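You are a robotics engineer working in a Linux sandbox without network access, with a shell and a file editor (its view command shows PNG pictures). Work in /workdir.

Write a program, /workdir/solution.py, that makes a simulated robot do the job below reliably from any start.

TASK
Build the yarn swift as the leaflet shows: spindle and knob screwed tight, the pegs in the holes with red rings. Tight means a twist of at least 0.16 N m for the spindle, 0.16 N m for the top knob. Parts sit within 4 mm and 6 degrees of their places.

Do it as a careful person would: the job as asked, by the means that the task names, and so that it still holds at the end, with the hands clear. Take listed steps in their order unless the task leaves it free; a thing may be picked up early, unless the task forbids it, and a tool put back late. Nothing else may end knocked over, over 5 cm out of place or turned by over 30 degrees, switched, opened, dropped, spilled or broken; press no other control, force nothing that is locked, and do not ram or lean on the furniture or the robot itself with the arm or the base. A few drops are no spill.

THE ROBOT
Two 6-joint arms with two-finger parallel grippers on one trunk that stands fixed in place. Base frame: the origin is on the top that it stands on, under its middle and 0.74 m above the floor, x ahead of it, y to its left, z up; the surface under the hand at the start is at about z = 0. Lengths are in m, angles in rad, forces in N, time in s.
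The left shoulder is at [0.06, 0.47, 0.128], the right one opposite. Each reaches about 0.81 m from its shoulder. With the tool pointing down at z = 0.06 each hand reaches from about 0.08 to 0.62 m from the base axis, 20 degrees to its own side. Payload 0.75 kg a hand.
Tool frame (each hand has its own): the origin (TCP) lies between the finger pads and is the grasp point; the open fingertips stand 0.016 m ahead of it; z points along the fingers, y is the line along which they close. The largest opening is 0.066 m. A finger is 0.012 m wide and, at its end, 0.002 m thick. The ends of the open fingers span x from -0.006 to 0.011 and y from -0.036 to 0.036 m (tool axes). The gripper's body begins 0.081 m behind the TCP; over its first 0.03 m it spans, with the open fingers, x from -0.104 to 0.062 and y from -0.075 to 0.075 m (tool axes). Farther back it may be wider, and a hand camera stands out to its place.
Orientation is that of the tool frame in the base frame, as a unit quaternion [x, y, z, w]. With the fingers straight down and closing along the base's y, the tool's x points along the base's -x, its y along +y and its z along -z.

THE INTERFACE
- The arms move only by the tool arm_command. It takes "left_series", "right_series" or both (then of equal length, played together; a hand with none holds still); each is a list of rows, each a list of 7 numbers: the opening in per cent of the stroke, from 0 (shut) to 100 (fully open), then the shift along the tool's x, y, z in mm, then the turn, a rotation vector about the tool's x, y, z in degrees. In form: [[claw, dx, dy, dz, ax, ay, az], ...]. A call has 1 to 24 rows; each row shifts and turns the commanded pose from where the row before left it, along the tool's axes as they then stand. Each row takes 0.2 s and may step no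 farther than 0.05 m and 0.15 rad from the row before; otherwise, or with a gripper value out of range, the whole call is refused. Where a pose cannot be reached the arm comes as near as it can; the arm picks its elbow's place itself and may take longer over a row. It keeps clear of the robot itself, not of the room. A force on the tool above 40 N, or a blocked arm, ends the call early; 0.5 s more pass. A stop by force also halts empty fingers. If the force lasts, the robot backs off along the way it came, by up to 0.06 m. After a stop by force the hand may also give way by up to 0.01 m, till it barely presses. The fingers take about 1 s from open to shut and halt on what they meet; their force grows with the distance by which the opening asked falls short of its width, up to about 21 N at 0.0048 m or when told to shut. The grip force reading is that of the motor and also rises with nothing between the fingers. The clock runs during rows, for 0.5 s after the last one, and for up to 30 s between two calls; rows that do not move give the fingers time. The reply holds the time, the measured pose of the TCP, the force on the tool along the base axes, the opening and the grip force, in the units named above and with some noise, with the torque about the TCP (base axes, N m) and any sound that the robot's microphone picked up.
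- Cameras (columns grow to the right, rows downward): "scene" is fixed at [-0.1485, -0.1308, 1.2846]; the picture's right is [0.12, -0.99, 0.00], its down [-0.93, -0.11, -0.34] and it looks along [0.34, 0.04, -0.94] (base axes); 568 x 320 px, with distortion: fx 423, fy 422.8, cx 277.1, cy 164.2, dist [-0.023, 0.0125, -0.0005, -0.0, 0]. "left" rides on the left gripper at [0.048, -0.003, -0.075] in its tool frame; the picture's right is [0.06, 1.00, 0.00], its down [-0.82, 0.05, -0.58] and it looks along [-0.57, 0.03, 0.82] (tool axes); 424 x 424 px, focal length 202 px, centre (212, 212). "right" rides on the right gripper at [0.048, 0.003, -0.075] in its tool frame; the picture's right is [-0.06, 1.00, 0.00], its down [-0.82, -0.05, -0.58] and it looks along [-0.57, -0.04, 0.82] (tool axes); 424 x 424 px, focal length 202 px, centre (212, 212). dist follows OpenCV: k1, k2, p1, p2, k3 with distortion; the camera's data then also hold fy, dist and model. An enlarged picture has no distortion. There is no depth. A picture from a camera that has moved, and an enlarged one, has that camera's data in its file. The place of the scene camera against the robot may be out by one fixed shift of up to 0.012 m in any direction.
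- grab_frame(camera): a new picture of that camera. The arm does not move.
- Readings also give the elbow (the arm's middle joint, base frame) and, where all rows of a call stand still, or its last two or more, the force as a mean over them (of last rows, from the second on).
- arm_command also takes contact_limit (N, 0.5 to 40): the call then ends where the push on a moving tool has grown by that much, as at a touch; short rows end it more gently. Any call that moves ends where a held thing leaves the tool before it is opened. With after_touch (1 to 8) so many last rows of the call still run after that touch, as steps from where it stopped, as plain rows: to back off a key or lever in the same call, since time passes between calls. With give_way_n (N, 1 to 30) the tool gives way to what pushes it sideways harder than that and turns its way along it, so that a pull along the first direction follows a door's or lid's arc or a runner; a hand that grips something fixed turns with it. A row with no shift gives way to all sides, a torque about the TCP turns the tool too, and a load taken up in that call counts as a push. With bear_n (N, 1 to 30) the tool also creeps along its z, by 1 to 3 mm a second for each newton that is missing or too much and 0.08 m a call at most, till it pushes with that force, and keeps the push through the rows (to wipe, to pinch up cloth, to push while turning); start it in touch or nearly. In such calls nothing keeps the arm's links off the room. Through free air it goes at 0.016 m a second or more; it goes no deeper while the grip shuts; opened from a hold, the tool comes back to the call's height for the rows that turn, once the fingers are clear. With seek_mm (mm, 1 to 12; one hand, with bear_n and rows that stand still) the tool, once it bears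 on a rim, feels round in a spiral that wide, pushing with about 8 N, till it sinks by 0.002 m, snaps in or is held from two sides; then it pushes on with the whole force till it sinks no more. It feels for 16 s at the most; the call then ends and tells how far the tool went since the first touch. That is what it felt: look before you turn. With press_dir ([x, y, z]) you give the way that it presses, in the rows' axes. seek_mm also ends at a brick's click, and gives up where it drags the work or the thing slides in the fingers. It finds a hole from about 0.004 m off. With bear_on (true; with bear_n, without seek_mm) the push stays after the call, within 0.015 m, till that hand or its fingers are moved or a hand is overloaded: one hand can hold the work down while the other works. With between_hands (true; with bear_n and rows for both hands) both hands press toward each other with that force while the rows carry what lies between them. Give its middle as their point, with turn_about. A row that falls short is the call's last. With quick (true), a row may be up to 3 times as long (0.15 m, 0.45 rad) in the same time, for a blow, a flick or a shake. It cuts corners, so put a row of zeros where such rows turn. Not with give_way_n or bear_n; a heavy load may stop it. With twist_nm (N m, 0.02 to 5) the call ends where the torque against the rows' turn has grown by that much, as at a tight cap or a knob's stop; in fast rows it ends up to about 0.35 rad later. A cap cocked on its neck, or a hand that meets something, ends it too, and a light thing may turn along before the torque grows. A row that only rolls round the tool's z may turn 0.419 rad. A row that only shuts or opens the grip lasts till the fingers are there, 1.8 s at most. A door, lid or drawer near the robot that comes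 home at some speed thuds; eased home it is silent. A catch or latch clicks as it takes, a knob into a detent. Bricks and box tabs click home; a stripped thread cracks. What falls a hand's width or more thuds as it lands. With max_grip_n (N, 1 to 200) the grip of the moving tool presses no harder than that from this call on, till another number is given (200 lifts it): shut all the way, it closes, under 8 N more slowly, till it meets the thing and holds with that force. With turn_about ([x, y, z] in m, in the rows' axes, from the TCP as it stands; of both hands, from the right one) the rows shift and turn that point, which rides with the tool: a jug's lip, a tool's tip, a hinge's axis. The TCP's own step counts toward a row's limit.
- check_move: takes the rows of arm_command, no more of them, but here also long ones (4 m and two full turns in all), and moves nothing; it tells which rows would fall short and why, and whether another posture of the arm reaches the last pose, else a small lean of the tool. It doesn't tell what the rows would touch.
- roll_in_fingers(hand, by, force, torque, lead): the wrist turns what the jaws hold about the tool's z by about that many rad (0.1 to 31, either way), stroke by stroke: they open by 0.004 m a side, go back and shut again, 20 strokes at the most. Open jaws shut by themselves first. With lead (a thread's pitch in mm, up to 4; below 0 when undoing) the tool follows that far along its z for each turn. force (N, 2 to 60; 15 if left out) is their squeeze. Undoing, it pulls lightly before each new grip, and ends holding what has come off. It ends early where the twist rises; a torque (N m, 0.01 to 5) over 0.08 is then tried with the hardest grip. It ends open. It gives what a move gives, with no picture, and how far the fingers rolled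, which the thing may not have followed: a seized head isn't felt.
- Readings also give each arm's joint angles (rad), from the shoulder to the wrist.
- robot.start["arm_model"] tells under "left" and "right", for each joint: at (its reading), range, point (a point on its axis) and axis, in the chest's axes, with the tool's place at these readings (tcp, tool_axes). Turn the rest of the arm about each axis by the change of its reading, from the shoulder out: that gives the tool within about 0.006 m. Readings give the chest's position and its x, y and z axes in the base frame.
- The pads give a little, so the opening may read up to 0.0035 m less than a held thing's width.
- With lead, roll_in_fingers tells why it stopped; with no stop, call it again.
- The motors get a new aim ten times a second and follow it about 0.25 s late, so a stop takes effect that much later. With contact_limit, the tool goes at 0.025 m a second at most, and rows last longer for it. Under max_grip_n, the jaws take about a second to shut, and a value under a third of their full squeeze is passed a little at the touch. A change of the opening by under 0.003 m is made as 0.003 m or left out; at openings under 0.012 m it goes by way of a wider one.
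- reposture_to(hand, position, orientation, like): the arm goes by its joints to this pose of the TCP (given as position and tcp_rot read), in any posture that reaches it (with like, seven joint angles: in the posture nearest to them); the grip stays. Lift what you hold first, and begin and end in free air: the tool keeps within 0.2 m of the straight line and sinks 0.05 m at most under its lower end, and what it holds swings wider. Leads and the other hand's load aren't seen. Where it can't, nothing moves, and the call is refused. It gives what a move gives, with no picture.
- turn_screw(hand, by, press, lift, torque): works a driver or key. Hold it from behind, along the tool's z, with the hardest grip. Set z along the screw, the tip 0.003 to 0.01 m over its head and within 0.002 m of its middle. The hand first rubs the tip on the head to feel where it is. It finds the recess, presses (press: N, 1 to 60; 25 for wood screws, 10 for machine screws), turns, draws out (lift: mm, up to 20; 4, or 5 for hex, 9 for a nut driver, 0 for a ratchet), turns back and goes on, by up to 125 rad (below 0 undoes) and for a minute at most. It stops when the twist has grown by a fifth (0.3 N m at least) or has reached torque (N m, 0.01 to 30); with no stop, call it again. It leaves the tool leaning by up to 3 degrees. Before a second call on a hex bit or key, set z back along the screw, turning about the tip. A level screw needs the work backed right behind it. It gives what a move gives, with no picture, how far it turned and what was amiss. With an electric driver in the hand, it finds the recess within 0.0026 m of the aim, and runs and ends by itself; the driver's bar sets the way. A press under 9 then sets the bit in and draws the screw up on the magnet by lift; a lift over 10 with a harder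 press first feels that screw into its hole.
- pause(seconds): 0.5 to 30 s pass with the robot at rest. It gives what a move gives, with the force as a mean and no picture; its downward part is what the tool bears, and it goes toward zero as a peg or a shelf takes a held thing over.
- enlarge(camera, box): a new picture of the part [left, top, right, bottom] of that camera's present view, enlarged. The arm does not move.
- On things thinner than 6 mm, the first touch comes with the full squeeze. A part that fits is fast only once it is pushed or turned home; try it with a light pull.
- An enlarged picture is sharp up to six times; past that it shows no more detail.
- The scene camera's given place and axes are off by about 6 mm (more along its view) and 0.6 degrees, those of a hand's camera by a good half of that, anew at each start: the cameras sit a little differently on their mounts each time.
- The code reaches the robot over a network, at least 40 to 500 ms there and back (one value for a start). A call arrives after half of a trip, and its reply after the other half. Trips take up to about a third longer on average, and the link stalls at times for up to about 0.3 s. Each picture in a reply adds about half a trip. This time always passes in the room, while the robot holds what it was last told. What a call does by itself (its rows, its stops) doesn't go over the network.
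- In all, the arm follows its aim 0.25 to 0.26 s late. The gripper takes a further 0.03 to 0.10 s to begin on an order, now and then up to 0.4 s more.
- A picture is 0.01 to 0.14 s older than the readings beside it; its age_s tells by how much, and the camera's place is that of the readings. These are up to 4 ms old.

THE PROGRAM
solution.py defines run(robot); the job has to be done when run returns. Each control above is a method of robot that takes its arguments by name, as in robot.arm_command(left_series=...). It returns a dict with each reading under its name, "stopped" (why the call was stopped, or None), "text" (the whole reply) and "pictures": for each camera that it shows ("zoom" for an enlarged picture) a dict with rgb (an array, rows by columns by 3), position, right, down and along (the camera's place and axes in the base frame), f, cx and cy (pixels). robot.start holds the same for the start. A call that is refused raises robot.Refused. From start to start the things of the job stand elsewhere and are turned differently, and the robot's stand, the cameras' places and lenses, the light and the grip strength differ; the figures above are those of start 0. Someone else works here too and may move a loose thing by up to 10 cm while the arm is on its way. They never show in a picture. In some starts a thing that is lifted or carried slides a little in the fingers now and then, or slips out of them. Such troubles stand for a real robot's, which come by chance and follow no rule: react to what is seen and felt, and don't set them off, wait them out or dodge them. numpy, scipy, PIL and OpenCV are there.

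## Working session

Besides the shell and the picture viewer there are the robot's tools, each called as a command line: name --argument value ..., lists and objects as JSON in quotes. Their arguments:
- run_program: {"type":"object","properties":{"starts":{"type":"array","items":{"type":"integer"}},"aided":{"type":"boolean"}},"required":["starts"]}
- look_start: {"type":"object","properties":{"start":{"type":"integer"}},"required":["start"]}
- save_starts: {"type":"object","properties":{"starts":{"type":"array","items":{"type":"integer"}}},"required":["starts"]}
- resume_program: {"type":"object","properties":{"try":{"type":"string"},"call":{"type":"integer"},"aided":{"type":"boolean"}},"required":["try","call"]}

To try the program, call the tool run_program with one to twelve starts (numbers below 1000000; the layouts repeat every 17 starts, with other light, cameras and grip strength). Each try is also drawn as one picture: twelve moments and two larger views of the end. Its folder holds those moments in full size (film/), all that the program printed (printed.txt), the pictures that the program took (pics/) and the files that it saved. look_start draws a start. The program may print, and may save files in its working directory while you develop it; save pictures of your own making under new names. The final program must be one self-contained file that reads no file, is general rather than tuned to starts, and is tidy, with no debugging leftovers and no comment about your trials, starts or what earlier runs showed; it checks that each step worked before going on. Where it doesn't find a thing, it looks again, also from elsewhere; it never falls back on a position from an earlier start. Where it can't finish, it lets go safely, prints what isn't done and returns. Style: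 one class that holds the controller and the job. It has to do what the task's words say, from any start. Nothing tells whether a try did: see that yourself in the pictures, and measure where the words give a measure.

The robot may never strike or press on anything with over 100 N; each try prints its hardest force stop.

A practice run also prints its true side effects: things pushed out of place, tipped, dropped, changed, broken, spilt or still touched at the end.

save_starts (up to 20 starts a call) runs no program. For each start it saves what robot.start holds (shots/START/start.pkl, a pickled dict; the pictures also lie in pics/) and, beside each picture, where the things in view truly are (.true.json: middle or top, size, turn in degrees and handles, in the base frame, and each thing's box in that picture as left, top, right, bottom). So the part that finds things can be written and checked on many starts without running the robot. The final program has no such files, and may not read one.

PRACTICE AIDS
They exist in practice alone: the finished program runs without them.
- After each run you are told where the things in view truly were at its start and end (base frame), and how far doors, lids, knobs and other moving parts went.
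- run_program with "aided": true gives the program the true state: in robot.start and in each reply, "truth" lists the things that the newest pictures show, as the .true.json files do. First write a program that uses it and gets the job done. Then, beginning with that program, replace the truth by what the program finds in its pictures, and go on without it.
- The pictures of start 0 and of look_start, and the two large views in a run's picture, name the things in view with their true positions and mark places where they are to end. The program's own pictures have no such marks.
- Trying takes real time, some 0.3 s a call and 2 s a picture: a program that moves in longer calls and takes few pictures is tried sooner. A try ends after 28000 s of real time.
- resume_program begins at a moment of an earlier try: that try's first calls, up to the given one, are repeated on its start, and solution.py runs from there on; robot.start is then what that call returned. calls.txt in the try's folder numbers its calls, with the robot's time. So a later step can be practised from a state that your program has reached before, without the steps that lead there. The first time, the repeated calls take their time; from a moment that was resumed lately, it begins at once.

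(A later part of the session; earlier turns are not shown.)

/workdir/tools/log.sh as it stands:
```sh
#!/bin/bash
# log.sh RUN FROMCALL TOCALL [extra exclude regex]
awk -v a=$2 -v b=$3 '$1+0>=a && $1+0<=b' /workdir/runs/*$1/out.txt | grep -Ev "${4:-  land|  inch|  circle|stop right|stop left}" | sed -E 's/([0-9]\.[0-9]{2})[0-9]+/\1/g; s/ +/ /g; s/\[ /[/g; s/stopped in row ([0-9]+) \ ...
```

run_program --starts '[102,106,107,109,110,111,112,113,115,116,117,118]'

```text
start 102: the program ran to its end; ended at 1318 s after 712 calls; force stops 0; side effects: none; picture: runs/036_start102/film.png
truly, at the start (base frame, m): swift foot middle [0.237, -0.147, 0.017], turned 88.0 degrees; thick washer middle [0.53, 0.14, 0.004], turned -84.0 degrees; pale arm middle [0.417, -0.111, 0.021], turned -86.0 degrees; dark arm middle [0.481, -0.106, 0.021], turned -86.0 degrees; yarn peg middle [0.304, 0.094, 0.061], turned 70.0 degrees; yarn peg middle [0.27, 0.0, 0.061], turned 70.0 degrees; yarn peg middle [0.244, -0.303, 0.061], turned 115.0 degrees; yarn peg middle [0.287, -0.394, 0.061], turned 115.0 degrees; spindle middle [0.253, 0.215, 0.015], turned -112.0 degrees; top knob middle [0.389, -0.392, 0.012], turned -100.0 degrees; spindle rack middle [0.287, 0.047, 0.012], turned -110.0 degrees; peg holder middle [0.266, -0.349, 0.012], turned -65.0 degrees; arm rest middle [0.449, -0.108, 0.006], turned -86.0 degrees; leaflet middle [0.638, -0.136, 0.133], turned -87.0 degrees
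truly, at the end (base frame, m): swift foot middle [0.253, -0.177, 0.017], turned 77.0 degrees; thick washer middle [0.253, -0.178, 0.06], turned -165.0 degrees; pale arm middle [0.253, -0.178, 0.073], turned -153.0 degrees; dark arm middle [0.254, -0.177, 0.073], turned -63.0 degrees; yarn peg middle [0.185, -0.044, 0.119], turned 22.0 degrees; yarn peg middle [0.322, -0.311, 0.119], turned 38.0 degrees; yarn peg middle [0.387, -0.109, 0.119], turned 128.0 degrees; yarn peg middle [0.12, -0.246, 0.119], turned 106.0 degrees; spindle middle [0.253, -0.177, 0.059], turned -114.0 degrees; top knob middle [0.253, -0.177, 0.095], turned 87.0 degrees; iris middle [0.298, 0.53, 0.006], turned 90.0 degrees; eye white middle [0.298, 0.429, 0.006], turned -90.0 degrees; peg holder middle [0.265, -0.35, 0.012], turned -65.0 degrees; lid frame middle [0.413, 0.455, 0.015], turned -90.0 degrees; frame rest middle [0.413, 0.455, 0.005], turned -90.0 degrees; oval plate middle [0.346, 0.73, 0.026], turned -90.0 degrees
While tightening the knob: the knob has left its place

start 106: the program ran to its end; ended at 1606 s after 849 calls; force stops 0; side effects: none; picture: runs/036_start106/film.png
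truly, at the start (base frame, m): swift foot middle [0.196, -0.141, 0.017], turned 34.0 degrees; thick washer middle [0.399, 0.0, 0.004], turned -165.0 degrees; pale arm middle [0.335, -0.15, 0.021], turned -90.0 degrees; dark arm middle [0.399, -0.15, 0.021], turned -90.0 degrees; yarn peg middle [0.141, 0.115, 0.061], turned 95.0 degrees; yarn peg middle [0.15, 0.016, 0.061], turned 95.0 degrees; yarn peg middle [0.243, -0.313, 0.061], turned 100.0 degrees; yarn peg middle [0.261, -0.411, 0.061], turned 100.0 degrees; spindle middle [0.317, 0.138, 0.015], turned -80.0 degrees; top knob middle [0.144, -0.305, 0.012], turned -96.0 degrees; spindle rack middle [0.146, 0.066, 0.012], turned -85.0 degrees; arm rest middle [0.367, -0.15, 0.006], turned -90.0 degrees; peg holder middle [0.252, -0.362, 0.012], turned -80.0 degrees; leaflet middle [0.536, -0.162, 0.133], turned -92.0 degrees
truly, at the end (base frame, m): swift foot middle [0.199, -0.176, 0.017], turned 31.0 degrees; thick washer middle [0.199, -0.176, 0.06], turned -2.0 degrees; pale arm middle [0.199, -0.176, 0.073], turned 117.0 degrees; dark arm middle [0.199, -0.176, 0.073], turned -152.0 degrees; yarn peg middle [0.067, -0.246, 0.119], turned 125.0 degrees; yarn peg middle [0.332, -0.106, 0.119], turned -13.0 degrees; yarn peg middle [0.13, -0.043, 0.119], turned -158.0 degrees; yarn peg middle [0.268, -0.309, 0.119], turned 109.0 degrees; top knob middle [0.199, -0.176, 0.095], turned 76.0 degrees; lid frame middle [0.313, 0.455, 0.015], turned -90.0 degrees; iris middle [0.198, 0.53, 0.006], turned 90.0 degrees; frame rest middle [0.313, 0.455, 0.005], turned -90.0 degrees; eye white middle [0.198, 0.429, 0.006], turned -90.0 degrees; thumb nut middle [0.403, 0.56, 0.006], turned 90.0 degrees; thumb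 nut middle [0.403, 0.5, 0.006], turned 90.0 degrees; peg holder middle [0.253, -0.364, 0.012], turned -80.0 degrees
While setting a peg in the dark arm: the swift is no longer where it was

start 107: the program ran to its end; ended at 1405 s after 748 calls; force stops 0; side effects: none; picture: runs/036_start107/film.png
truly, at the start (base frame, m): swift foot middle [0.27, -0.147, 0.017], turned -121.0 degrees; thick washer middle [0.247, 0.202, 0.004], turned -102.0 degrees; pale arm middle [0.449, -0.144, 0.021], turned -91.0 degrees; dark arm middle [0.513, -0.145, 0.021], turned -91.0 degrees; yarn peg middle [0.318, 0.115, 0.061], turned 104.0 degrees; yarn peg middle [0.342, 0.018, 0.061], turned 104.0 degrees; yarn peg middle [0.302, -0.34, 0.061], turned 80.0 degrees; yarn peg middle [0.285, -0.438, 0.061], turned 80.0 degrees; spindle middle [0.442, 0.183, 0.015], turned -88.0 degrees; top knob middle [0.18, -0.525, 0.012], turned 132.0 degrees; spindle rack middle [0.33, 0.067, 0.012], turned -76.0 degrees; peg holder middle [0.294, -0.389, 0.012], turned -100.0 degrees; arm rest middle [0.481, -0.144, 0.006], turned -91.0 degrees; leaflet middle [0.645, -0.15, 0.133], turned -90.0 degrees; eye white middle [0.298, 0.429, 0.006], turned -90.0 degrees
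truly, at the end (base frame, m): swift foot middle [0.248, -0.167, 0.017], turned -116.0 degrees; thick washer middle [0.248, -0.167, 0.06], turned -27.0 degrees; pale arm middle [0.248, -0.167, 0.073], turned -148.0 degrees; dark arm middle [0.249, -0.167, 0.073], turned -58.0 degrees; yarn peg middle [0.17, -0.039, 0.119], turned 18.0 degrees; yarn peg middle [0.328, -0.294, 0.119], turned 66.0 degrees; yarn peg middle [0.376, -0.087, 0.119], turned 162.0 degrees; yarn peg middle [0.121, -0.246, 0.119], turned 74.0 degrees; spindle middle [0.248, -0.167, 0.059], turned -47.0 degrees; top knob middle [0.248, -0.167, 0.095], turned 16.0 degrees; iris middle [0.298, 0.53, 0.006], turned 90.0 degrees; eye white middle [0.298, 0.429, 0.006], turned -90.0 degrees; peg holder middle [0.292, -0.389, 0.012], turned -100.0 degrees; lid frame middle [0.413, 0.455, 0.015], turned -90.0 degrees; frame rest middle [0.413, 0.455, 0.005], turned -90.0 degrees; oval plate middle [0.346, 0.73, 0.026], turned -90.0 degrees
While tightening the knob: the knob has left its place

start 109: the program ran to its end; ended at 2909 s after 1356 calls; force stops 0; side effects: none; picture: runs/036_start109/film.png
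truly, at the start (base frame, m): swift foot middle [0.188, -0.125, 0.017], turned 165.0 degrees; thick washer middle [0.279, 0.287, 0.004], turned 112.0 degrees; pale arm middle [0.399, -0.111, 0.021], turned -91.0 degrees; dark arm middle [0.462, -0.112, 0.021], turned -91.0 degrees; yarn peg middle [0.287, 0.157, 0.061], turned 106.0 degrees; yarn peg middle [0.315, 0.061, 0.061], turned 106.0 degrees; yarn peg middle [0.303, -0.291, 0.061], turned 95.0 degrees; yarn peg middle [0.311, -0.391, 0.061], turned 95.0 degrees; spindle middle [0.3, 0.002, 0.015], turned -9.0 degrees; top knob middle [0.223, -0.329, 0.012], turned 34.0 degrees; spindle rack middle [0.301, 0.109, 0.012], turned -74.0 degrees; arm rest middle [0.43, -0.111, 0.006], turned -91.0 degrees; peg holder middle [0.307, -0.341, 0.012], turned -85.0 degrees; leaflet middle [0.595, -0.1, 0.133], turned -90.0 degrees
truly, at the end (base frame, m): swift foot middle [0.156, -0.179, 0.017], turned 144.0 degrees; pale arm middle [0.156, -0.18, 0.073], turned -48.0 degrees; dark arm middle [0.156, -0.179, 0.073], turned 41.0 degrees; yarn peg middle [0.27, -0.081, 0.119], turned -83.0 degrees; yarn peg middle [0.057, -0.068, 0.119], turned -169.0 degrees; yarn peg middle [0.256, -0.292, 0.119], turned 115.0 degrees; spindle middle [0.156, -0.179, 0.059], turned -79.0 degrees; top knob middle [0.156, -0.179, 0.095], turned -99.0 degrees; iris middle [0.248, 0.58, 0.006], turned 90.0 degrees; eye white middle [0.248, 0.479, 0.006], turned -90.0 degrees; lid frame middle [0.363, 0.505, 0.015], turned -90.0 degrees; frame rest middle [0.363, 0.505, 0.005], turned -90.0 degrees; peg holder middle [0.306, -0.342, 0.012], turned -85.0 degrees; thumb nut middle [0.453, 0.55, 0.006], turned 90.0 degrees; oval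 plate middle [0.296, 0.78, 0.026], turned -90.0 degrees
While tightening the knob: the knob has left its place
While the last look: the peg is not in its place
While setting a peg in the dark arm: the peg is not in its place
While setting a peg in the dark arm: the peg could not be measured
While setting a peg in the dark arm: the peg could not be measured
While setting a peg in the dark arm: the peg could not be measured
While setting a peg in the dark arm: the peg could not be measured
While setting a peg in the dark arm: the peg could not be measured
While setting a peg in the dark arm: the peg could not be measured
While setting a peg in the dark arm: the peg could not be measured
While setting a peg in the dark arm: the peg could not be measured

start 110: the program ran to its end; ended at 3076 s after 1390 calls; force stops 0; side effects: swift peg does not stay where it was left; swift peg does not stay where it was left; picture: runs/036_start110/film.png
truly, at the start (base frame, m): swift foot middle [0.314, -0.141, 0.017], turned 175.0 degrees; thick washer middle [0.165, -0.046, 0.004], turned -35.0 degrees; pale arm middle [0.438, -0.134, 0.021], turned -89.0 degrees; dark arm middle [0.502, -0.134, 0.021], turned -89.0 degrees; yarn peg middle [0.343, 0.118, 0.061], turned 91.0 degrees; yarn peg middle [0.345, 0.018, 0.061], turned 91.0 degrees; yarn peg middle [0.269, -0.268, 0.061], turned 91.0 degrees; yarn peg middle [0.272, -0.368, 0.061], turned 91.0 degrees; spindle middle [0.302, 0.226, 0.015], turned -44.0 degrees; top knob middle [0.457, -0.382, 0.012], turned 104.0 degrees; spindle rack middle [0.344, 0.068, 0.012], turned -89.0 degrees; peg holder middle [0.271, -0.318, 0.012], turned -89.0 degrees; arm rest middle [0.47, -0.134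, 0.006], turned -89.0 degrees; leaflet middle [0.641, -0.14, 0.133], turned -91.0 degrees; eye white middle [0.298, 0.429, 0.006], turned -90.0 degrees; lid frame middle [0.413, 0.455, 0.015], turned -90.0 degrees
truly, at the end (base frame, m): swift foot middle [0.406, -0.141, 0.02], turned -132.0 degrees; pale arm middle [0.404, -0.141, 0.076], turned 50.0 degrees; dark arm middle [0.404, -0.14, 0.076], turned 141.0 degrees; yarn peg middle [0.518, -0.234, 0.126], turned 175.0 degrees; yarn peg middle [0.288, -0.045, 0.117], turned -95.0 degrees; yarn peg middle [0.308, -0.254, 0.119], turned 129.0 degrees; yarn peg middle [0.499, -0.028, 0.126], turned -180.0 degrees; spindle middle [0.405, -0.141, 0.061], turned -3.0 degrees; top knob middle [0.403, -0.141, 0.098], turned -4.0 degrees; peg holder middle [0.269, -0.318, 0.012], turned -89.0 degrees; arm rest middle [0.474, -0.151, 0.006], turned -95.0 degrees; iris middle [0.298, 0.53, 0.006], turned 90.0 degrees; eye white middle [0.298, 0.429, 0.006], turned -90.0 degrees; leaflet middle [0.654, -0.141, 0.133], turned -90.0 degrees; lid frame middle [0.413, 0.455, 0.015], turned -90.0 degrees; frame rest middle [0.413, 0.455, 0.005], turned -90.0 degrees
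While putting on the spindle: the spindle slipped out of the left hand
While putting on the spindle: the spindle is no longer where it was
While tightening the knob: the knob has left its place
While tightening the knob: the knob has left its place
While the last look: the peg is not in its place
While setting a peg in the dark arm: the peg is not in its place
While setting a peg in the dark arm: the peg could not be measured
While setting a peg in the dark arm: the peg could not be measured
While setting a peg in the dark arm: the peg could not be measured
While setting a peg in the dark arm: the peg could not be measured
While setting a peg in the dark arm: the peg could not be measured
While setting a peg in the dark arm: the peg could not be measured
While setting a peg in the dark arm: the peg could not be measured

start 111: the program ran to its end; ended at 1418 s after 769 calls; force stops 0; side effects: none; picture: runs/036_start111/film.png
truly, at the start (base frame, m): swift foot middle [0.169, -0.121, 0.017], turned -70.0 degrees; thick washer middle [0.11, 0.23, 0.004], turned -90.0 degrees; pale arm middle [0.307, -0.168, 0.021], turned -91.0 degrees; dark arm middle [0.371, -0.169, 0.021], turned -91.0 degrees; yarn peg middle [0.203, 0.209, 0.061], turned 94.0 degrees; yarn peg middle [0.21, 0.109, 0.061], turned 94.0 degrees; yarn peg middle [0.148, -0.297, 0.061], turned 109.0 degrees; yarn peg middle [0.181, -0.391, 0.061], turned 109.0 degrees; spindle middle [0.253, 0.219, 0.015], turned 81.0 degrees; top knob middle [0.294, -0.416, 0.012], turned 128.0 degrees; arm rest middle [0.339, -0.169, 0.006], turned -91.0 degrees; leaflet middle [0.544, -0.207, 0.133], turned -88.0 degrees; spindle rack middle [0.206, 0.159, 0.012], turned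 -86.0 degrees; peg holder middle [0.165, -0.344, 0.012], turned -71.0 degrees
truly, at the end (base frame, m): swift foot middle [0.158, -0.183, 0.017], turned -18.0 degrees; thick washer middle [0.158, -0.183, 0.06], turned -107.0 degrees; pale arm middle [0.158, -0.183, 0.073], turned -81.0 degrees; dark arm middle [0.158, -0.183, 0.073], turned -171.0 degrees; yarn peg middle [0.134, -0.035, 0.119], turned 16.0 degrees; yarn peg middle [0.009, -0.206, 0.119], turned 136.0 degrees; yarn peg middle [0.306, -0.16, 0.119], turned -160.0 degrees; yarn peg middle [0.182, -0.331, 0.119], turned 69.0 degrees; spindle middle [0.158, -0.183, 0.059], turned -124.0 degrees; top knob middle [0.158, -0.183, 0.095], turned -24.0 degrees; lid frame middle [0.313, 0.505, 0.015], turned -90.0 degrees; frame rest middle [0.313, 0.505, 0.005], turned -90.0 degrees; iris middle [0.198, 0.58, 0.006], turned 90.0 degrees; eye white middle [0.198, 0.479, 0.006], turned -90.0 degrees; thumb nut middle [0.403, 0.55, 0.006], turned 90.0 degrees; thumb nut middle [0.403, 0.61, 0.006], turned 90.0 degrees
While putting on the spindle: the thread of the spindle does not catch
While putting on the pale arm: the pale arm does not go into its place
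While putting on the pale arm: the pale arm swung round in the fingers

start 112: the program ran to its end; ended at 1633 s after 878 calls; force stops 0; side effects: none; picture: runs/036_start112/film.png
truly, at the start (base frame, m): swift foot middle [0.162, -0.055, 0.017], turned -73.0 degrees; thick washer middle [0.373, 0.206, 0.004], turned 163.0 degrees; pale arm middle [0.339, -0.043, 0.021], turned -91.0 degrees; dark arm middle [0.403, -0.044, 0.021], turned -91.0 degrees; yarn peg middle [0.251, 0.214, 0.061], turned 96.0 degrees; yarn peg middle [0.263, 0.115, 0.061], turned 96.0 degrees; yarn peg middle [0.231, -0.236, 0.061], turned 86.0 degrees; yarn peg middle [0.223, -0.336, 0.061], turned 86.0 degrees; spindle middle [0.195, 0.235, 0.015], turned 137.0 degrees; top knob middle [0.084, -0.265, 0.012], turned -113.0 degrees; spindle rack middle [0.257, 0.164, 0.012], turned -84.0 degrees; arm rest middle [0.371, -0.044, 0.006], turned -91.0 degrees; peg holder middle [0.227, -0.286, 0.012], turned -94.0 degrees; leaflet middle [0.541, -0.053, 0.133], turned -89.0 degrees
truly, at the end (base frame, m): swift foot middle [0.179, -0.079, 0.017], turned -74.0 degrees; thick washer middle [0.178, -0.078, 0.06], turned 73.0 degrees; pale arm middle [0.179, -0.079, 0.073], turned 120.0 degrees; dark arm middle [0.179, -0.079, 0.073], turned 30.0 degrees; yarn peg middle [0.103, 0.051, 0.119], turned -12.0 degrees; yarn peg middle [0.308, -0.003, 0.119], turned 109.0 degrees; yarn peg middle [0.049, -0.155, 0.119], turned -163.0 degrees; yarn peg middle [0.254, -0.208, 0.119], turned 86.0 degrees; spindle middle [0.179, -0.079, 0.059], turned -95.0 degrees; top knob middle [0.179, -0.079, 0.095], turned -52.0 degrees; lid frame middle [0.313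, 0.555, 0.015], turned -90.0 degrees; frame rest middle [0.313, 0.555, 0.005], turned -90.0 degrees; peg holder middle [0.224, -0.286, 0.012], turned -93.0 degrees
While putting on the spindle: the place of the spindle was out of reach

start 113: the program ran to its end; ended at 1300 s after 679 calls; force stops 0; side effects: none; picture: runs/036_start113/film.png
truly, at the start (base frame, m): swift foot middle [0.207, -0.074, 0.017], turned 88.0 degrees; thick washer middle [0.439, 0.219, 0.004], turned 41.0 degrees; pale arm middle [0.43, -0.111, 0.021], turned -89.0 degrees; dark arm middle [0.508, -0.092, 0.021], turned -90.0 degrees; yarn peg middle [0.21, 0.207, 0.061], turned 103.0 degrees; yarn peg middle [0.233, 0.109, 0.061], turned 103.0 degrees; yarn peg middle [0.336, -0.164, 0.061], turned 89.0 degrees; yarn peg middle [0.335, -0.264, 0.061], turned 89.0 degrees; spindle middle [0.19, 0.058, 0.015], turned 127.0 degrees; top knob middle [0.229, -0.219, 0.012], turned 134.0 degrees; peg holder middle [0.335, -0.214, 0.012], turned -91.0 degrees; spindle rack middle [0.221, 0.158, 0.012], turned -77.0 degrees; arm rest middle [0.475, -0.068, 0.006], turned -90.0 degrees; leaflet middle [0.648, -0.062, 0.133], turned -91.0 degrees
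truly, at the end (base frame, m): swift foot middle [0.196, -0.121, 0.017], turned 80.0 degrees; thick washer middle [0.197, -0.121, 0.06], turned -47.0 degrees; pale arm middle [0.196, -0.122, 0.073], turned 105.0 degrees; dark arm middle [0.196, -0.122, 0.073], turned 16.0 degrees; yarn peg middle [0.157, 0.023, 0.119], turned -161.0 degrees; yarn peg middle [0.051, -0.162, 0.119], turned 129.0 degrees; yarn peg middle [0.341, -0.081, 0.119], turned 78.0 degrees; yarn peg middle [0.236, -0.266, 0.119], turned 94.0 degrees; spindle middle [0.196, -0.121, 0.059], turned -60.0 degrees; top knob middle [0.196, -0.121, 0.095], turned 67.0 degrees; eye white middle [0.298, 0.529, 0.006], turned -90.0 degrees; iris middle [0.298, 0.63, 0.006], turned 90.0 degrees; lid frame middle [0.413, 0.555, 0.015], turned -90.0 degrees; frame rest middle [0.413, 0.555, 0.005], turned -90.0 degrees; thumb nut middle [0.503, 0.6, 0.006], turned 90.0 degrees; thumb nut middle [0.503, 0.66, 0.006], turned 90.0 degrees

start 115: the program ran to its end; ended at 1292 s after 677 calls; force stops 0; side effects: none; picture: runs/036_start115/film.png
truly, at the start (base frame, m): swift foot middle [0.292, -0.251, 0.017], turned -69.0 degrees; thick washer middle [0.182, 0.088, 0.004], turned 117.0 degrees; pale arm middle [0.431, -0.257, 0.021], turned -93.0 degrees; dark arm middle [0.495, -0.26, 0.021], turned -93.0 degrees; yarn peg middle [0.311, 0.041, 0.061], turned 77.0 degrees; yarn peg middle [0.289, -0.056, 0.061], turned 77.0 degrees; yarn peg middle [0.296, -0.415, 0.061], turned 77.0 degrees; yarn peg middle [0.274, -0.513, 0.061], turned 77.0 degrees; spindle middle [0.241, -0.052, 0.02], turned 177.0 degrees; top knob middle [0.189, -0.568, 0.012], turned -117.0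 degrees; spindle rack middle [0.3, -0.008, 0.012], turned -103.0 degrees; peg holder middle [0.285, -0.464, 0.012], turned -103.0 degrees; arm rest middle [0.463, -0.258, 0.006], turned -93.0 degrees; leaflet middle [0.645, -0.25, 0.133], turned -90.0 degrees; eye white middle [0.298, 0.329, 0.006], turned -90.0 degrees; lid frame middle [0.413, 0.355, 0.015], turned -90.0 degrees
truly, at the end (base frame, m): swift foot middle [0.279, -0.284, 0.017], turned -79.0 degrees; thick washer middle [0.279, -0.285, 0.06], turned -153.0 degrees; pale arm middle [0.279, -0.284, 0.073], turned -104.0 degrees; dark arm middle [0.279, -0.284, 0.073], turned 166.0 degrees; yarn peg middle [0.425, -0.32, 0.119], turned 35.0 degrees; yarn peg middle [0.316, -0.139, 0.119], turned -2.0 degrees; yarn peg middle [0.134, -0.247, 0.119], turned 54.0 degrees; yarn peg middle [0.242, -0.429, 0.119], turned 133.0 degrees; spindle middle [0.279, -0.284, 0.059], turned -118.0 degrees; top knob middle [0.279, -0.284, 0.095], turned 155.0 degrees; peg holder middle [0.282, -0.465, 0.012], turned -103.0 degrees; oval plate middle [0.346, 0.63, 0.026], turned -90.0 degrees; iris middle [0.298, 0.43, 0.006], turned 90.0 degrees; eye white middle [0.298, 0.329, 0.006], turned -90.0 degrees; lid frame middle [0.413, 0.355, 0.015], turned -90.0 degrees; frame rest middle [0.413, 0.355, 0.005], turned -90.0 degrees

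start 116: the program ran to its end; ended at 3428 s after 1442 calls; force stops 0; side effects: none; picture: runs/036_start116/film.png
truly, at the start (base frame, m): swift foot middle [0.196, -0.1, 0.017], turned -76.0 degrees; thick washer middle [0.473, 0.217, 0.004], turned 180.0 degrees; pale arm middle [0.369, -0.12, 0.021], turned -87.0 degrees; dark arm middle [0.47, -0.046, 0.015], turned -87.0 degrees; yarn peg middle [0.288, 0.16, 0.061], turned 90.0 degrees; yarn peg middle [0.288, 0.06, 0.061], turned 90.0 degrees; yarn peg middle [0.293, -0.276, 0.061], turned 90.0 degrees; yarn peg middle [0.293, -0.376, 0.061], turned 90.0 degrees; spindle middle [0.214, 0.082, 0.015], turned -153.0 degrees; top knob middle [0.082, -0.237, 0.012], turned -12.0 degrees; spindle rack middle [0.288, 0.11, 0.012], turned -90.0 degrees; peg holder middle [0.293, -0.326, 0.012], turned -90.0 degrees; arm rest middle [0.401, -0.118, 0.006], turned -87.0 degrees; leaflet middle [0.596, -0.104, 0.133], turned -89.0 degrees
truly, at the end (base frame, m): swift foot middle [0.264, -0.154, 0.017], turned -114.0 degrees; pale arm middle [0.264, -0.154, 0.073], turned -132.0 degrees; dark arm middle [0.264, -0.155, 0.073], turned -42.0 degrees; yarn peg middle [0.153, -0.053, 0.119], turned -76.0 degrees; yarn peg middle [0.375, -0.258, 0.119], turned 172.0 degrees; yarn peg middle [0.365, -0.043, 0.119], turned -54.0 degrees; yarn peg middle [0.164, -0.266, 0.119], turned 127.0 degrees; spindle middle [0.264, -0.154, 0.059], turned -121.0 degrees; top knob middle [0.264, -0.154, 0.095], turned -16.0 degrees; spindle rack middle [0.286, 0.11, 0.012], turned -89.0 degrees; arm rest middle [0.401, -0.119, 0.006], turned -86.0 degrees; iris middle [0.248, 0.58, 0.006], turned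 90.0 degrees; eye white middle [0.248, 0.479, 0.006], turned -90.0 degrees; lid frame middle [0.363, 0.505, 0.015], turned -90.0 degrees; frame rest middle [0.363, 0.505, 0.005], turned -90.0 degrees; peg holder middle [0.291, -0.327, 0.012], turned -91.0 degrees
While putting on the spindle: the thread of the spindle does not catch
While the last look: the peg is not in its place
While setting a peg in the dark arm: the peg could not be measured
While setting a peg in the dark arm: the peg is not in its place
While setting a peg in the dark arm: the peg is not in its place
While setting a peg in the pale arm: the peg could not be measured
While setting a peg in the pale arm: the peg could not be measured
While setting a peg in the pale arm: the peg is nowhere to be seen
While setting a peg in the pale arm: the peg is nowhere to be seen
While setting a peg in the pale arm: the peg could not be measured

start 117: the program ran to its end; ended at 1281 s after 727 calls; force stops 16, the hardest at 66 N; side effects: none; picture: runs/036_start117/film.png
truly, at the start (base frame, m): swift foot middle [0.243, -0.271, 0.017], turned -157.0 degrees; thick washer middle [0.304, 0.178, 0.004], turned 71.0 degrees; pale arm middle [0.428, -0.31, 0.021], turned -98.0 degrees; dark arm middle [0.491, -0.318, 0.021], turned -98.0 degrees; yarn peg middle [0.237, 0.016, 0.061], turned 112.0 degrees; yarn peg middle [0.274, -0.077, 0.061], turned 112.0 degrees; yarn peg middle [0.316, -0.429, 0.061], turned 86.0 degrees; yarn peg middle [0.309, -0.528, 0.061], turned 86.0 degrees; spindle middle [0.415, 0.131, 0.015], turned 2.0 degrees; top knob middle [0.19, -0.589, 0.012], turned -79.0 degrees; spindle rack middle [0.256, -0.03, 0.012], turned -68.0 degrees;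 peg holder middle [0.312, -0.479, 0.012], turned -94.0 degrees; arm rest middle [0.46, -0.314, 0.006], turned -98.0 degrees; leaflet middle [0.645, -0.25, 0.133], turned -90.0 degrees; lid frame middle [0.413, 0.355, 0.015], turned -90.0 degrees; frame rest middle [0.413, 0.355, 0.005], turned -90.0 degrees
truly, at the end (base frame, m): swift foot middle [0.207, -0.315, 0.017], turned 169.0 degrees; thick washer middle [0.207, -0.315, 0.06], turned 153.0 degrees; pale arm middle [0.207, -0.315, 0.073], turned -90.0 degrees; dark arm middle [0.207, -0.315, 0.073], turned 179.0 degrees; yarn peg middle [0.057, -0.313, 0.119], turned -177.0 degrees; yarn peg middle [0.356, -0.317, 0.119], turned 60.0 degrees; yarn peg middle [0.208, -0.165, 0.119], turned 162.0 degrees; yarn peg middle [0.206, -0.465, 0.119], turned 99.0 degrees; top knob middle [0.207, -0.315, 0.095], turned -155.0 degrees; peg holder middle [0.309, -0.478, 0.012], turned -94.0 degrees; oval plate middle [0.346, 0.63, 0.026], turned -90.0 degrees; iris middle [0.298, 0.43, 0.006], turned 90.0 degrees; eye white middle [0.298, 0.329, 0.006], turned -90.0 degrees; lid frame middle [0.413, 0.355, 0.015], turned -90.0 degrees; frame rest middle [0.413, 0.355, 0.005], turned -90.0 degrees; arm rest middle [0.458, -0.314, 0.006], turned -98.0 degrees
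While tightening the knob: the knob slipped out of the right hand

start 118: the program ran to its end; ended at 1410 s after 747 calls; force stops 0; side effects: none; picture: runs/036_start118/film.png
truly, at the start (base frame, m): swift foot middle [0.23, -0.111, 0.017], turned -1.0 degrees; thick washer middle [0.378, 0.288, 0.004], turned 28.0 degrees; pale arm middle [0.375, -0.098, 0.021], turned -94.0 degrees; dark arm middle [0.429, -0.048, 0.021], turned -95.0 degrees; yarn peg middle [0.289, 0.116, 0.061], turned 83.0 degrees; yarn peg middle [0.276, 0.017, 0.061], turned 83.0 degrees; yarn peg middle [0.235, -0.251, 0.061], turned 101.0 degrees; yarn peg middle [0.254, -0.349, 0.061], turned 101.0 degrees; spindle middle [0.181, 0.137, 0.015], turned 11.0 degrees; top knob middle [0.258, -0.431, 0.012], turned 75.0 degrees; spindle rack middle [0.283, 0.067, 0.012], turned -97.0 degrees; arm rest middle [0.407, -0.1, 0.006], turned -94.0 degrees; peg holder middle [0.244, -0.3, 0.012], turned -79.0 degrees; leaflet middle [0.589, -0.107, 0.133], turned -92.0 degrees
truly, at the end (base frame, m): swift foot middle [0.26, -0.149, 0.017], turned -4.0 degrees; thick washer middle [0.259, -0.15, 0.06], turned -36.0 degrees; pale arm middle [0.26, -0.15, 0.073], turned 117.0 degrees; dark arm middle [0.259, -0.15, 0.073], turned 27.0 degrees; yarn peg middle [0.126, -0.218, 0.119], turned 105.0 degrees; yarn peg middle [0.393, -0.082, 0.119], turned 39.0 degrees; yarn peg middle [0.192, -0.016, 0.119], turned 155.0 degrees; yarn peg middle [0.327, -0.284, 0.119], turned 86.0 degrees; spindle middle [0.26, -0.149, 0.059], turned 140.0 degrees; top knob middle [0.26, -0.149, 0.095], turned -38.0 degrees; iris middle [0.248, 0.58, 0.006], turned 90.0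 degrees; eye white middle [0.248, 0.479, 0.006], turned -90.0 degrees; lid frame middle [0.363, 0.505, 0.015], turned -90.0 degrees; frame rest middle [0.363, 0.505, 0.005], turned -90.0 degrees; thumb nut middle [0.453, 0.55, 0.006], turned 90.0 degrees; thumb nut middle [0.453, 0.61, 0.006], turned 90.0 degrees
While tightening the knob: the knob has left its place
While setting a peg in the dark arm: the swift is no longer where it was
```

```bash
cd /workdir; for s in 109 116; do N=$(grep "the last look" runs/036_start$s/out.txt | head -1 | cut -d' ' -f1); tools/log.sh 036_start$s $((N-12)) $((N+75)) | head -34; echo; done; grep -h " check " runs/036_*/out.txt | awk '{print $5}' | sort -n | tr '\n' ' '
```

```text
678 1254 in hand peg 0.68 [2.05 -0.34 -0.69 -1.8 -0.75 0.05]
678 1254 sight 0.76 [-0.29 -1.67 1.78] [0.12 0.04 0.39]
682 1262 peg 0.65 0.69 [-0.42 0.05 -8.53] [1.38 -0.92 16.93]
684 1268 peg 0.45 0.62 [0. -2.3 3.71] [-0.18 -0.6 5.76]
686 1270 peg 0.68 0.66 [-0.85 -0.11 -4.08] [0.55 -0.3 0.78]
689 1275 ===== the last look real 2103 cpu 133
696 1282 swift 0.45 [0.2 0.05 -0.11 -13.88]
700 1290 check peg 0.32 [1.38 -2.89 4.06] 1.6
700 1290 TROUBLE the peg is not in its place
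700 1290 ===== setting a peg in the dark arm real 2175 cpu 137
706 1296 swift 0.46 [-0.23 0.23 -0.44 6.58]
710 1304 check peg 0.01 [-1.73 0.98 -0.22] 1.3
710 1304 TROUBLE the peg is not in its place
710 1304 ===== setting a peg in the dark arm real 2226 cpu 140
716 1311 swift 0.64 [-0.22 -0.67 0.99 21.51]
720 1321 detect peg 0.05 [351.7 -221.6 96.4 163.6 1.9]
720 1321 search peg
728 1335 detect peg 0.4 [425.5 -197.8 7.9 88.8 91.3]
732 1346 detect peg 0.34 [426.5 -198.5 6.1 88.3 92.8]
732 1346 search peg
740 1367 detect peg 0.45 [426.2 -198. 9.5 89.3 93.7]
744 1381 detect peg 0.38 [426.3 -198.3 6.7 -91.3 89.4]
744 1381 search peg
753 1405 detect peg 0.47 [233.7 -354.6 31.6 -13.6 114.4]
757 1416 detect peg 0.09 [232.2 -351.1 59.9 0.4 3.1]
757 1416 TROUBLE the peg could not be measured
757 1416 ===== setting a peg in the dark arm real 2446 cpu 179
763 1429 swift 0.64 [1.96 -2.39 -0.1 9.52]
763 1429 search peg

691 1511 in hand peg 0.75 [-0.55 0.81 0.74 2.76 -0.79 -0.01]
691 1511 sight 0.71 [-1.06 -4.77 7.38] [2.11 0.24 0.63]
695 1520 peg 0.74 0.75 [0.42 0.15 -4.56] [0.18 0.25 11.42]
697 1523 peg 0.78 0.76 [0.43 -0.19 -1.29] [0.54 0.6 1.1 ]
700 1528 ===== the last look real 2403 cpu 151
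708 1544 swift 0.39 [0.56 -0.6 0.3 4.68]
712 1553 check peg 0.17 [-1.53 -2.53 1.75] 2.8
712 1553 TROUBLE the peg is not in its place
712 1553 ===== setting a peg in the dark arm real 2486 cpu 154
718 1560 swift 0.34 [-0.61 0.86 -0.69 20.05]
718 1560 swift 0.39 [-0.47 0.7 -0.54 18.84]
724 1582 swift 0.58 [0.03 -0.21 0.13 2.83]
728 1591 check peg 0.49 [0.5 0.23 -0.01] 0.5
732 1599 detect peg 0.0 False
732 1599 search peg
736 1605 detect peg 0.65 [-19.3 194.2 13.4 33.6 95.2]
743 1626 detect peg 0.04 [-28.9 195.6 49.9 30.6 17.4]
743 1626 search peg
747 1637 detect peg 0.46 [144.1 -51.1 38.7 -175.4 82.2]
753 1655 detect peg 0.17 [142.7 -46.2 49.3 17.6 107.2]
753 1655 search peg
759 1670 detect peg 0.48 [110.1 -53.9 20. 40.3 67.7]
763 1680 detect peg 0.0 False
763 1680 TROUBLE the peg could not be measured
763 1680 ===== setting a peg in the dark arm real 2695 cpu 194
769 1692 swift 0.56 [0.11 -0.13 0.39 0.43]
769 1692 search peg
773 1700 detect peg 0.51 [131.6 -48.2 42.4 27.9 85. ]

0.01 0.04 0.07 0.07 0.11 0.17 0.3 0.32 0.48 0.49 0.5 0.53 0.53 0.53 0.54 0.55 0.56 0.57 0.57 0.57 0.6 0.6 0.6 0.61 0.61 0.61 0.61 0.61 0.62 0.62 0.62 0.62 0.63 0.63 0.63 0.63 0.63 0.64 0.65 0.65 0.65 0.66 0.66 0.67 0.67 0.67 0.68 0.68 0.68 0.69 0.7 0.7 0.72 
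```

```bash
cd /workdir; grep -h "regrip" runs/036_*/out.txt | awk '$4<0.45' | sed -E 's/ +/ /g' | cut -c1-60; for s in 102 107 118; do N=$(grep "has left its place" runs/036_start$s/out.txt | head -1 | cut -d' ' -f1); echo $s $N;  done; N=$(grep "tightening the knob" runs/036_start110/out.txt | head -1 | cut -d' ' -f1); tools/log.sh 036_start110 $N $((N+170)) "  land|  inch|stop right|reached|gap knob|height" | cut -c1-120 | head -64
```

```text
456 874 regrip 0.09 [-1.03 -0.9 -0.09]
446 857 regrip 0.27 [-6.07 -0.14 -0.05]
221 445 regrip 0.44 [ 0.73 -0.73 -0.13]
482 941 regrip 0.09 [-0.8 -0.54 -0.03]
447 885 regrip 0.16 [-0.64 -6.2 -0.06]
475 934 regrip 0.18 [-0.26 2.88 -0.01]
451 835 regrip 0.44 [-2.48 1.77 -0.21]
420 813 regrip 0.1 [ 3.39 -2.98 -0.05]
102 456
107 446
118 420
424 839 ===== tightening the knob real 1233 cpu 95
431 847 swift 0.67 [-1.59 0.96 0.38 -1.06]
435 859 last look knob 0.67 [-0.39 -0.55 0.57 0.21 1.13 0.64]
441 872 stroke None -0.88 0.09 [314.84 -159.74 108.16] [1.7, 3.9, 6.1] 27.3
442 876 stroke None 0.95 0.02 [311.82 -158.02 107.71] [1.3, 3.2, 2.5] 27.3
443 879 stroke None 2.63 0.1 [314.92 -158.16 107.38] [1.8, -2.1, 0.0] 27.3
447 885 regrip 0.16 [-0.64 -6.2 -0.06]
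447 885 TROUBLE the knob has left its place
449 888 ===== tightening the knob real 1310 cpu 97
455 895 swift 0.13 [-0.45 -0.23 -0.93 0.5 ]
455 895 swift 0.6 [-3.95 -18.66 0.06 3.47]
461 904 swift 0.69 [0.18 0.31 -0.09 0.07]
464 910 last look knob 0.69 [-0.38 -0.39 0.67 0.02 0.46 -0.01]
469 922 stroke None -0.16 0.09 [333.08 -158.5 107.5 ] [-1.8, -2.6, 7.2] 27.3
470 926 stroke None 1.66 0.09 [332.89 -156.05 106.68] [1.7, 2.9, 1.2] 27.3
471 928 stroke None 2.6 0.07 [334.76 -155.48 106.62] [0.0, -1.9, 1.5] 27.3
475 934 regrip 0.18 [-0.26 2.88 -0.01]
475 934 TROUBLE the knob has left its place
477 937 ===== tightening the knob real 1396 cpu 104
483 943 swift 0.17 [0.17 -5.33 2.01 9.98]
483 943 swift 0.22 [264.45 -140.49 0.33 -21.24]
489 958 swift 0.14 [-0.8 -4.29 1.22 6.85]
497 973 swift 0.66 [9.65 -14.91 -0.18 14.89]
503 981 swift 0.65 [-0.24 -0.22 0.27 0.08]
507 992 last look knob 0.65 [-0.16 -0.51 1.78 0.05 0.12 0.25]
512 1004 stroke None -0.94 0.07 [344.79 -141.49 108.87] [-1.2, 0.2, 7.0] 28.6
513 1008 stroke None 0.87 0.08 [344.88 -141.5 108.65] [-1.7, 0.3, -0.8] 28.6
514 1011 stroke None 2.61 0.08 [344.56 -141.61 108.23] [-2.2, -1.4, 2.7] 28.6
518 1018 regrip 0.68 [0.2 -1.17 -0.67]
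521 1025 stroke None -0.81 0.06 [344.1 -142.38 107.48] [-1.6, -0.8, 5.3] 28.79
522 1029 stroke None 1.0 0.09 [343.59 -142.11 107.15] [-1.5, 0.0, 4.5] 28.79
523 1032 stroke None 2.61 0.08 [344.37 -143.31 107.02] [0.8, -0.8, -1.1] 28.79
527 1038 regrip 0.68 [0.59 -1.4 -0.19]
531 1048 stroke None -0.81 0.09 [344.51 -145.28 104.17] [0.1, 1.3, 8.1] 27.09
532 1051 stroke None 1.0 0.09 [343.8 -144.59 103.86] [0.2, 1.2, -0.5] 27.09
533 1054 stroke None 2.6 0.07 [344.59 -144.31 103.62] [-0.3, -1.3, 2.1] 27.09
537 1061 regrip 0.7 [0.79 -1.1 -0.16]
541 1070 stroke None -0.82 0.1 [344.43 -148.57 102.88] [-0.6, 0.5, 3.9] 28.6
542 1074 stroke None 1.01 0.06 [341.5 -146.1 102.54] [0.5, 3.9, 4.7] 28.29
543 1077 stroke None 2.6 0.09 [344.38 -145.11 102.41] [1.1, -1.5, 0.1] 28.29
547 1083 regrip 0.7 [0.33 -1.84 -0.15]
551 1093 stroke None -0.81 0.08 [342.43 -151.75 102.08] [-0.3, -0.1, 5.9] 27.3
552 1096 stroke TQ10 0.35 -0.33 [341.62 -150.97 101.56] [-0.2, 0.7, 2.6] 27.09
560 1104 ===== setting a peg in the pale arm real 1731 cpu 121
567 1112 swift 0.67 [-2.43 4.15 -0.06 -6.97]
569 1116 rings pale arm -1 0.81 [0.09 0.71 0.1 ]
571 1119 rings pale arm 1 0.82 [0.11 0.69 0.11]
573 1122 rings dark arm -1 0.84 [0.14 0.87 0.15]
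575 1125 rings dark arm 1 0.85 [0.13 0.65 0.11]
579 1133 detect peg 0.69 [272.8 -367.4 61.6 91.1 0.3]
579 1133 way peg right right 0.2
582 1138 last look peg 0.77 [0.07 -0.2 0.71 -0.4 -0.08 -0.03]
586 1146 gap peg 19.5
588 1148 in hand peg 0.76 [0.12 -0.42 1.01 -1.6 -0.73 -0. ]
592 1151 in hand peg 0.74 [0.25 -0.42 0.83 -1.56 -0.67 0. ]
592 1151 sight 0.79 [0.44 -0.07 0.12] [-0.08 -0.07 0.13]
```

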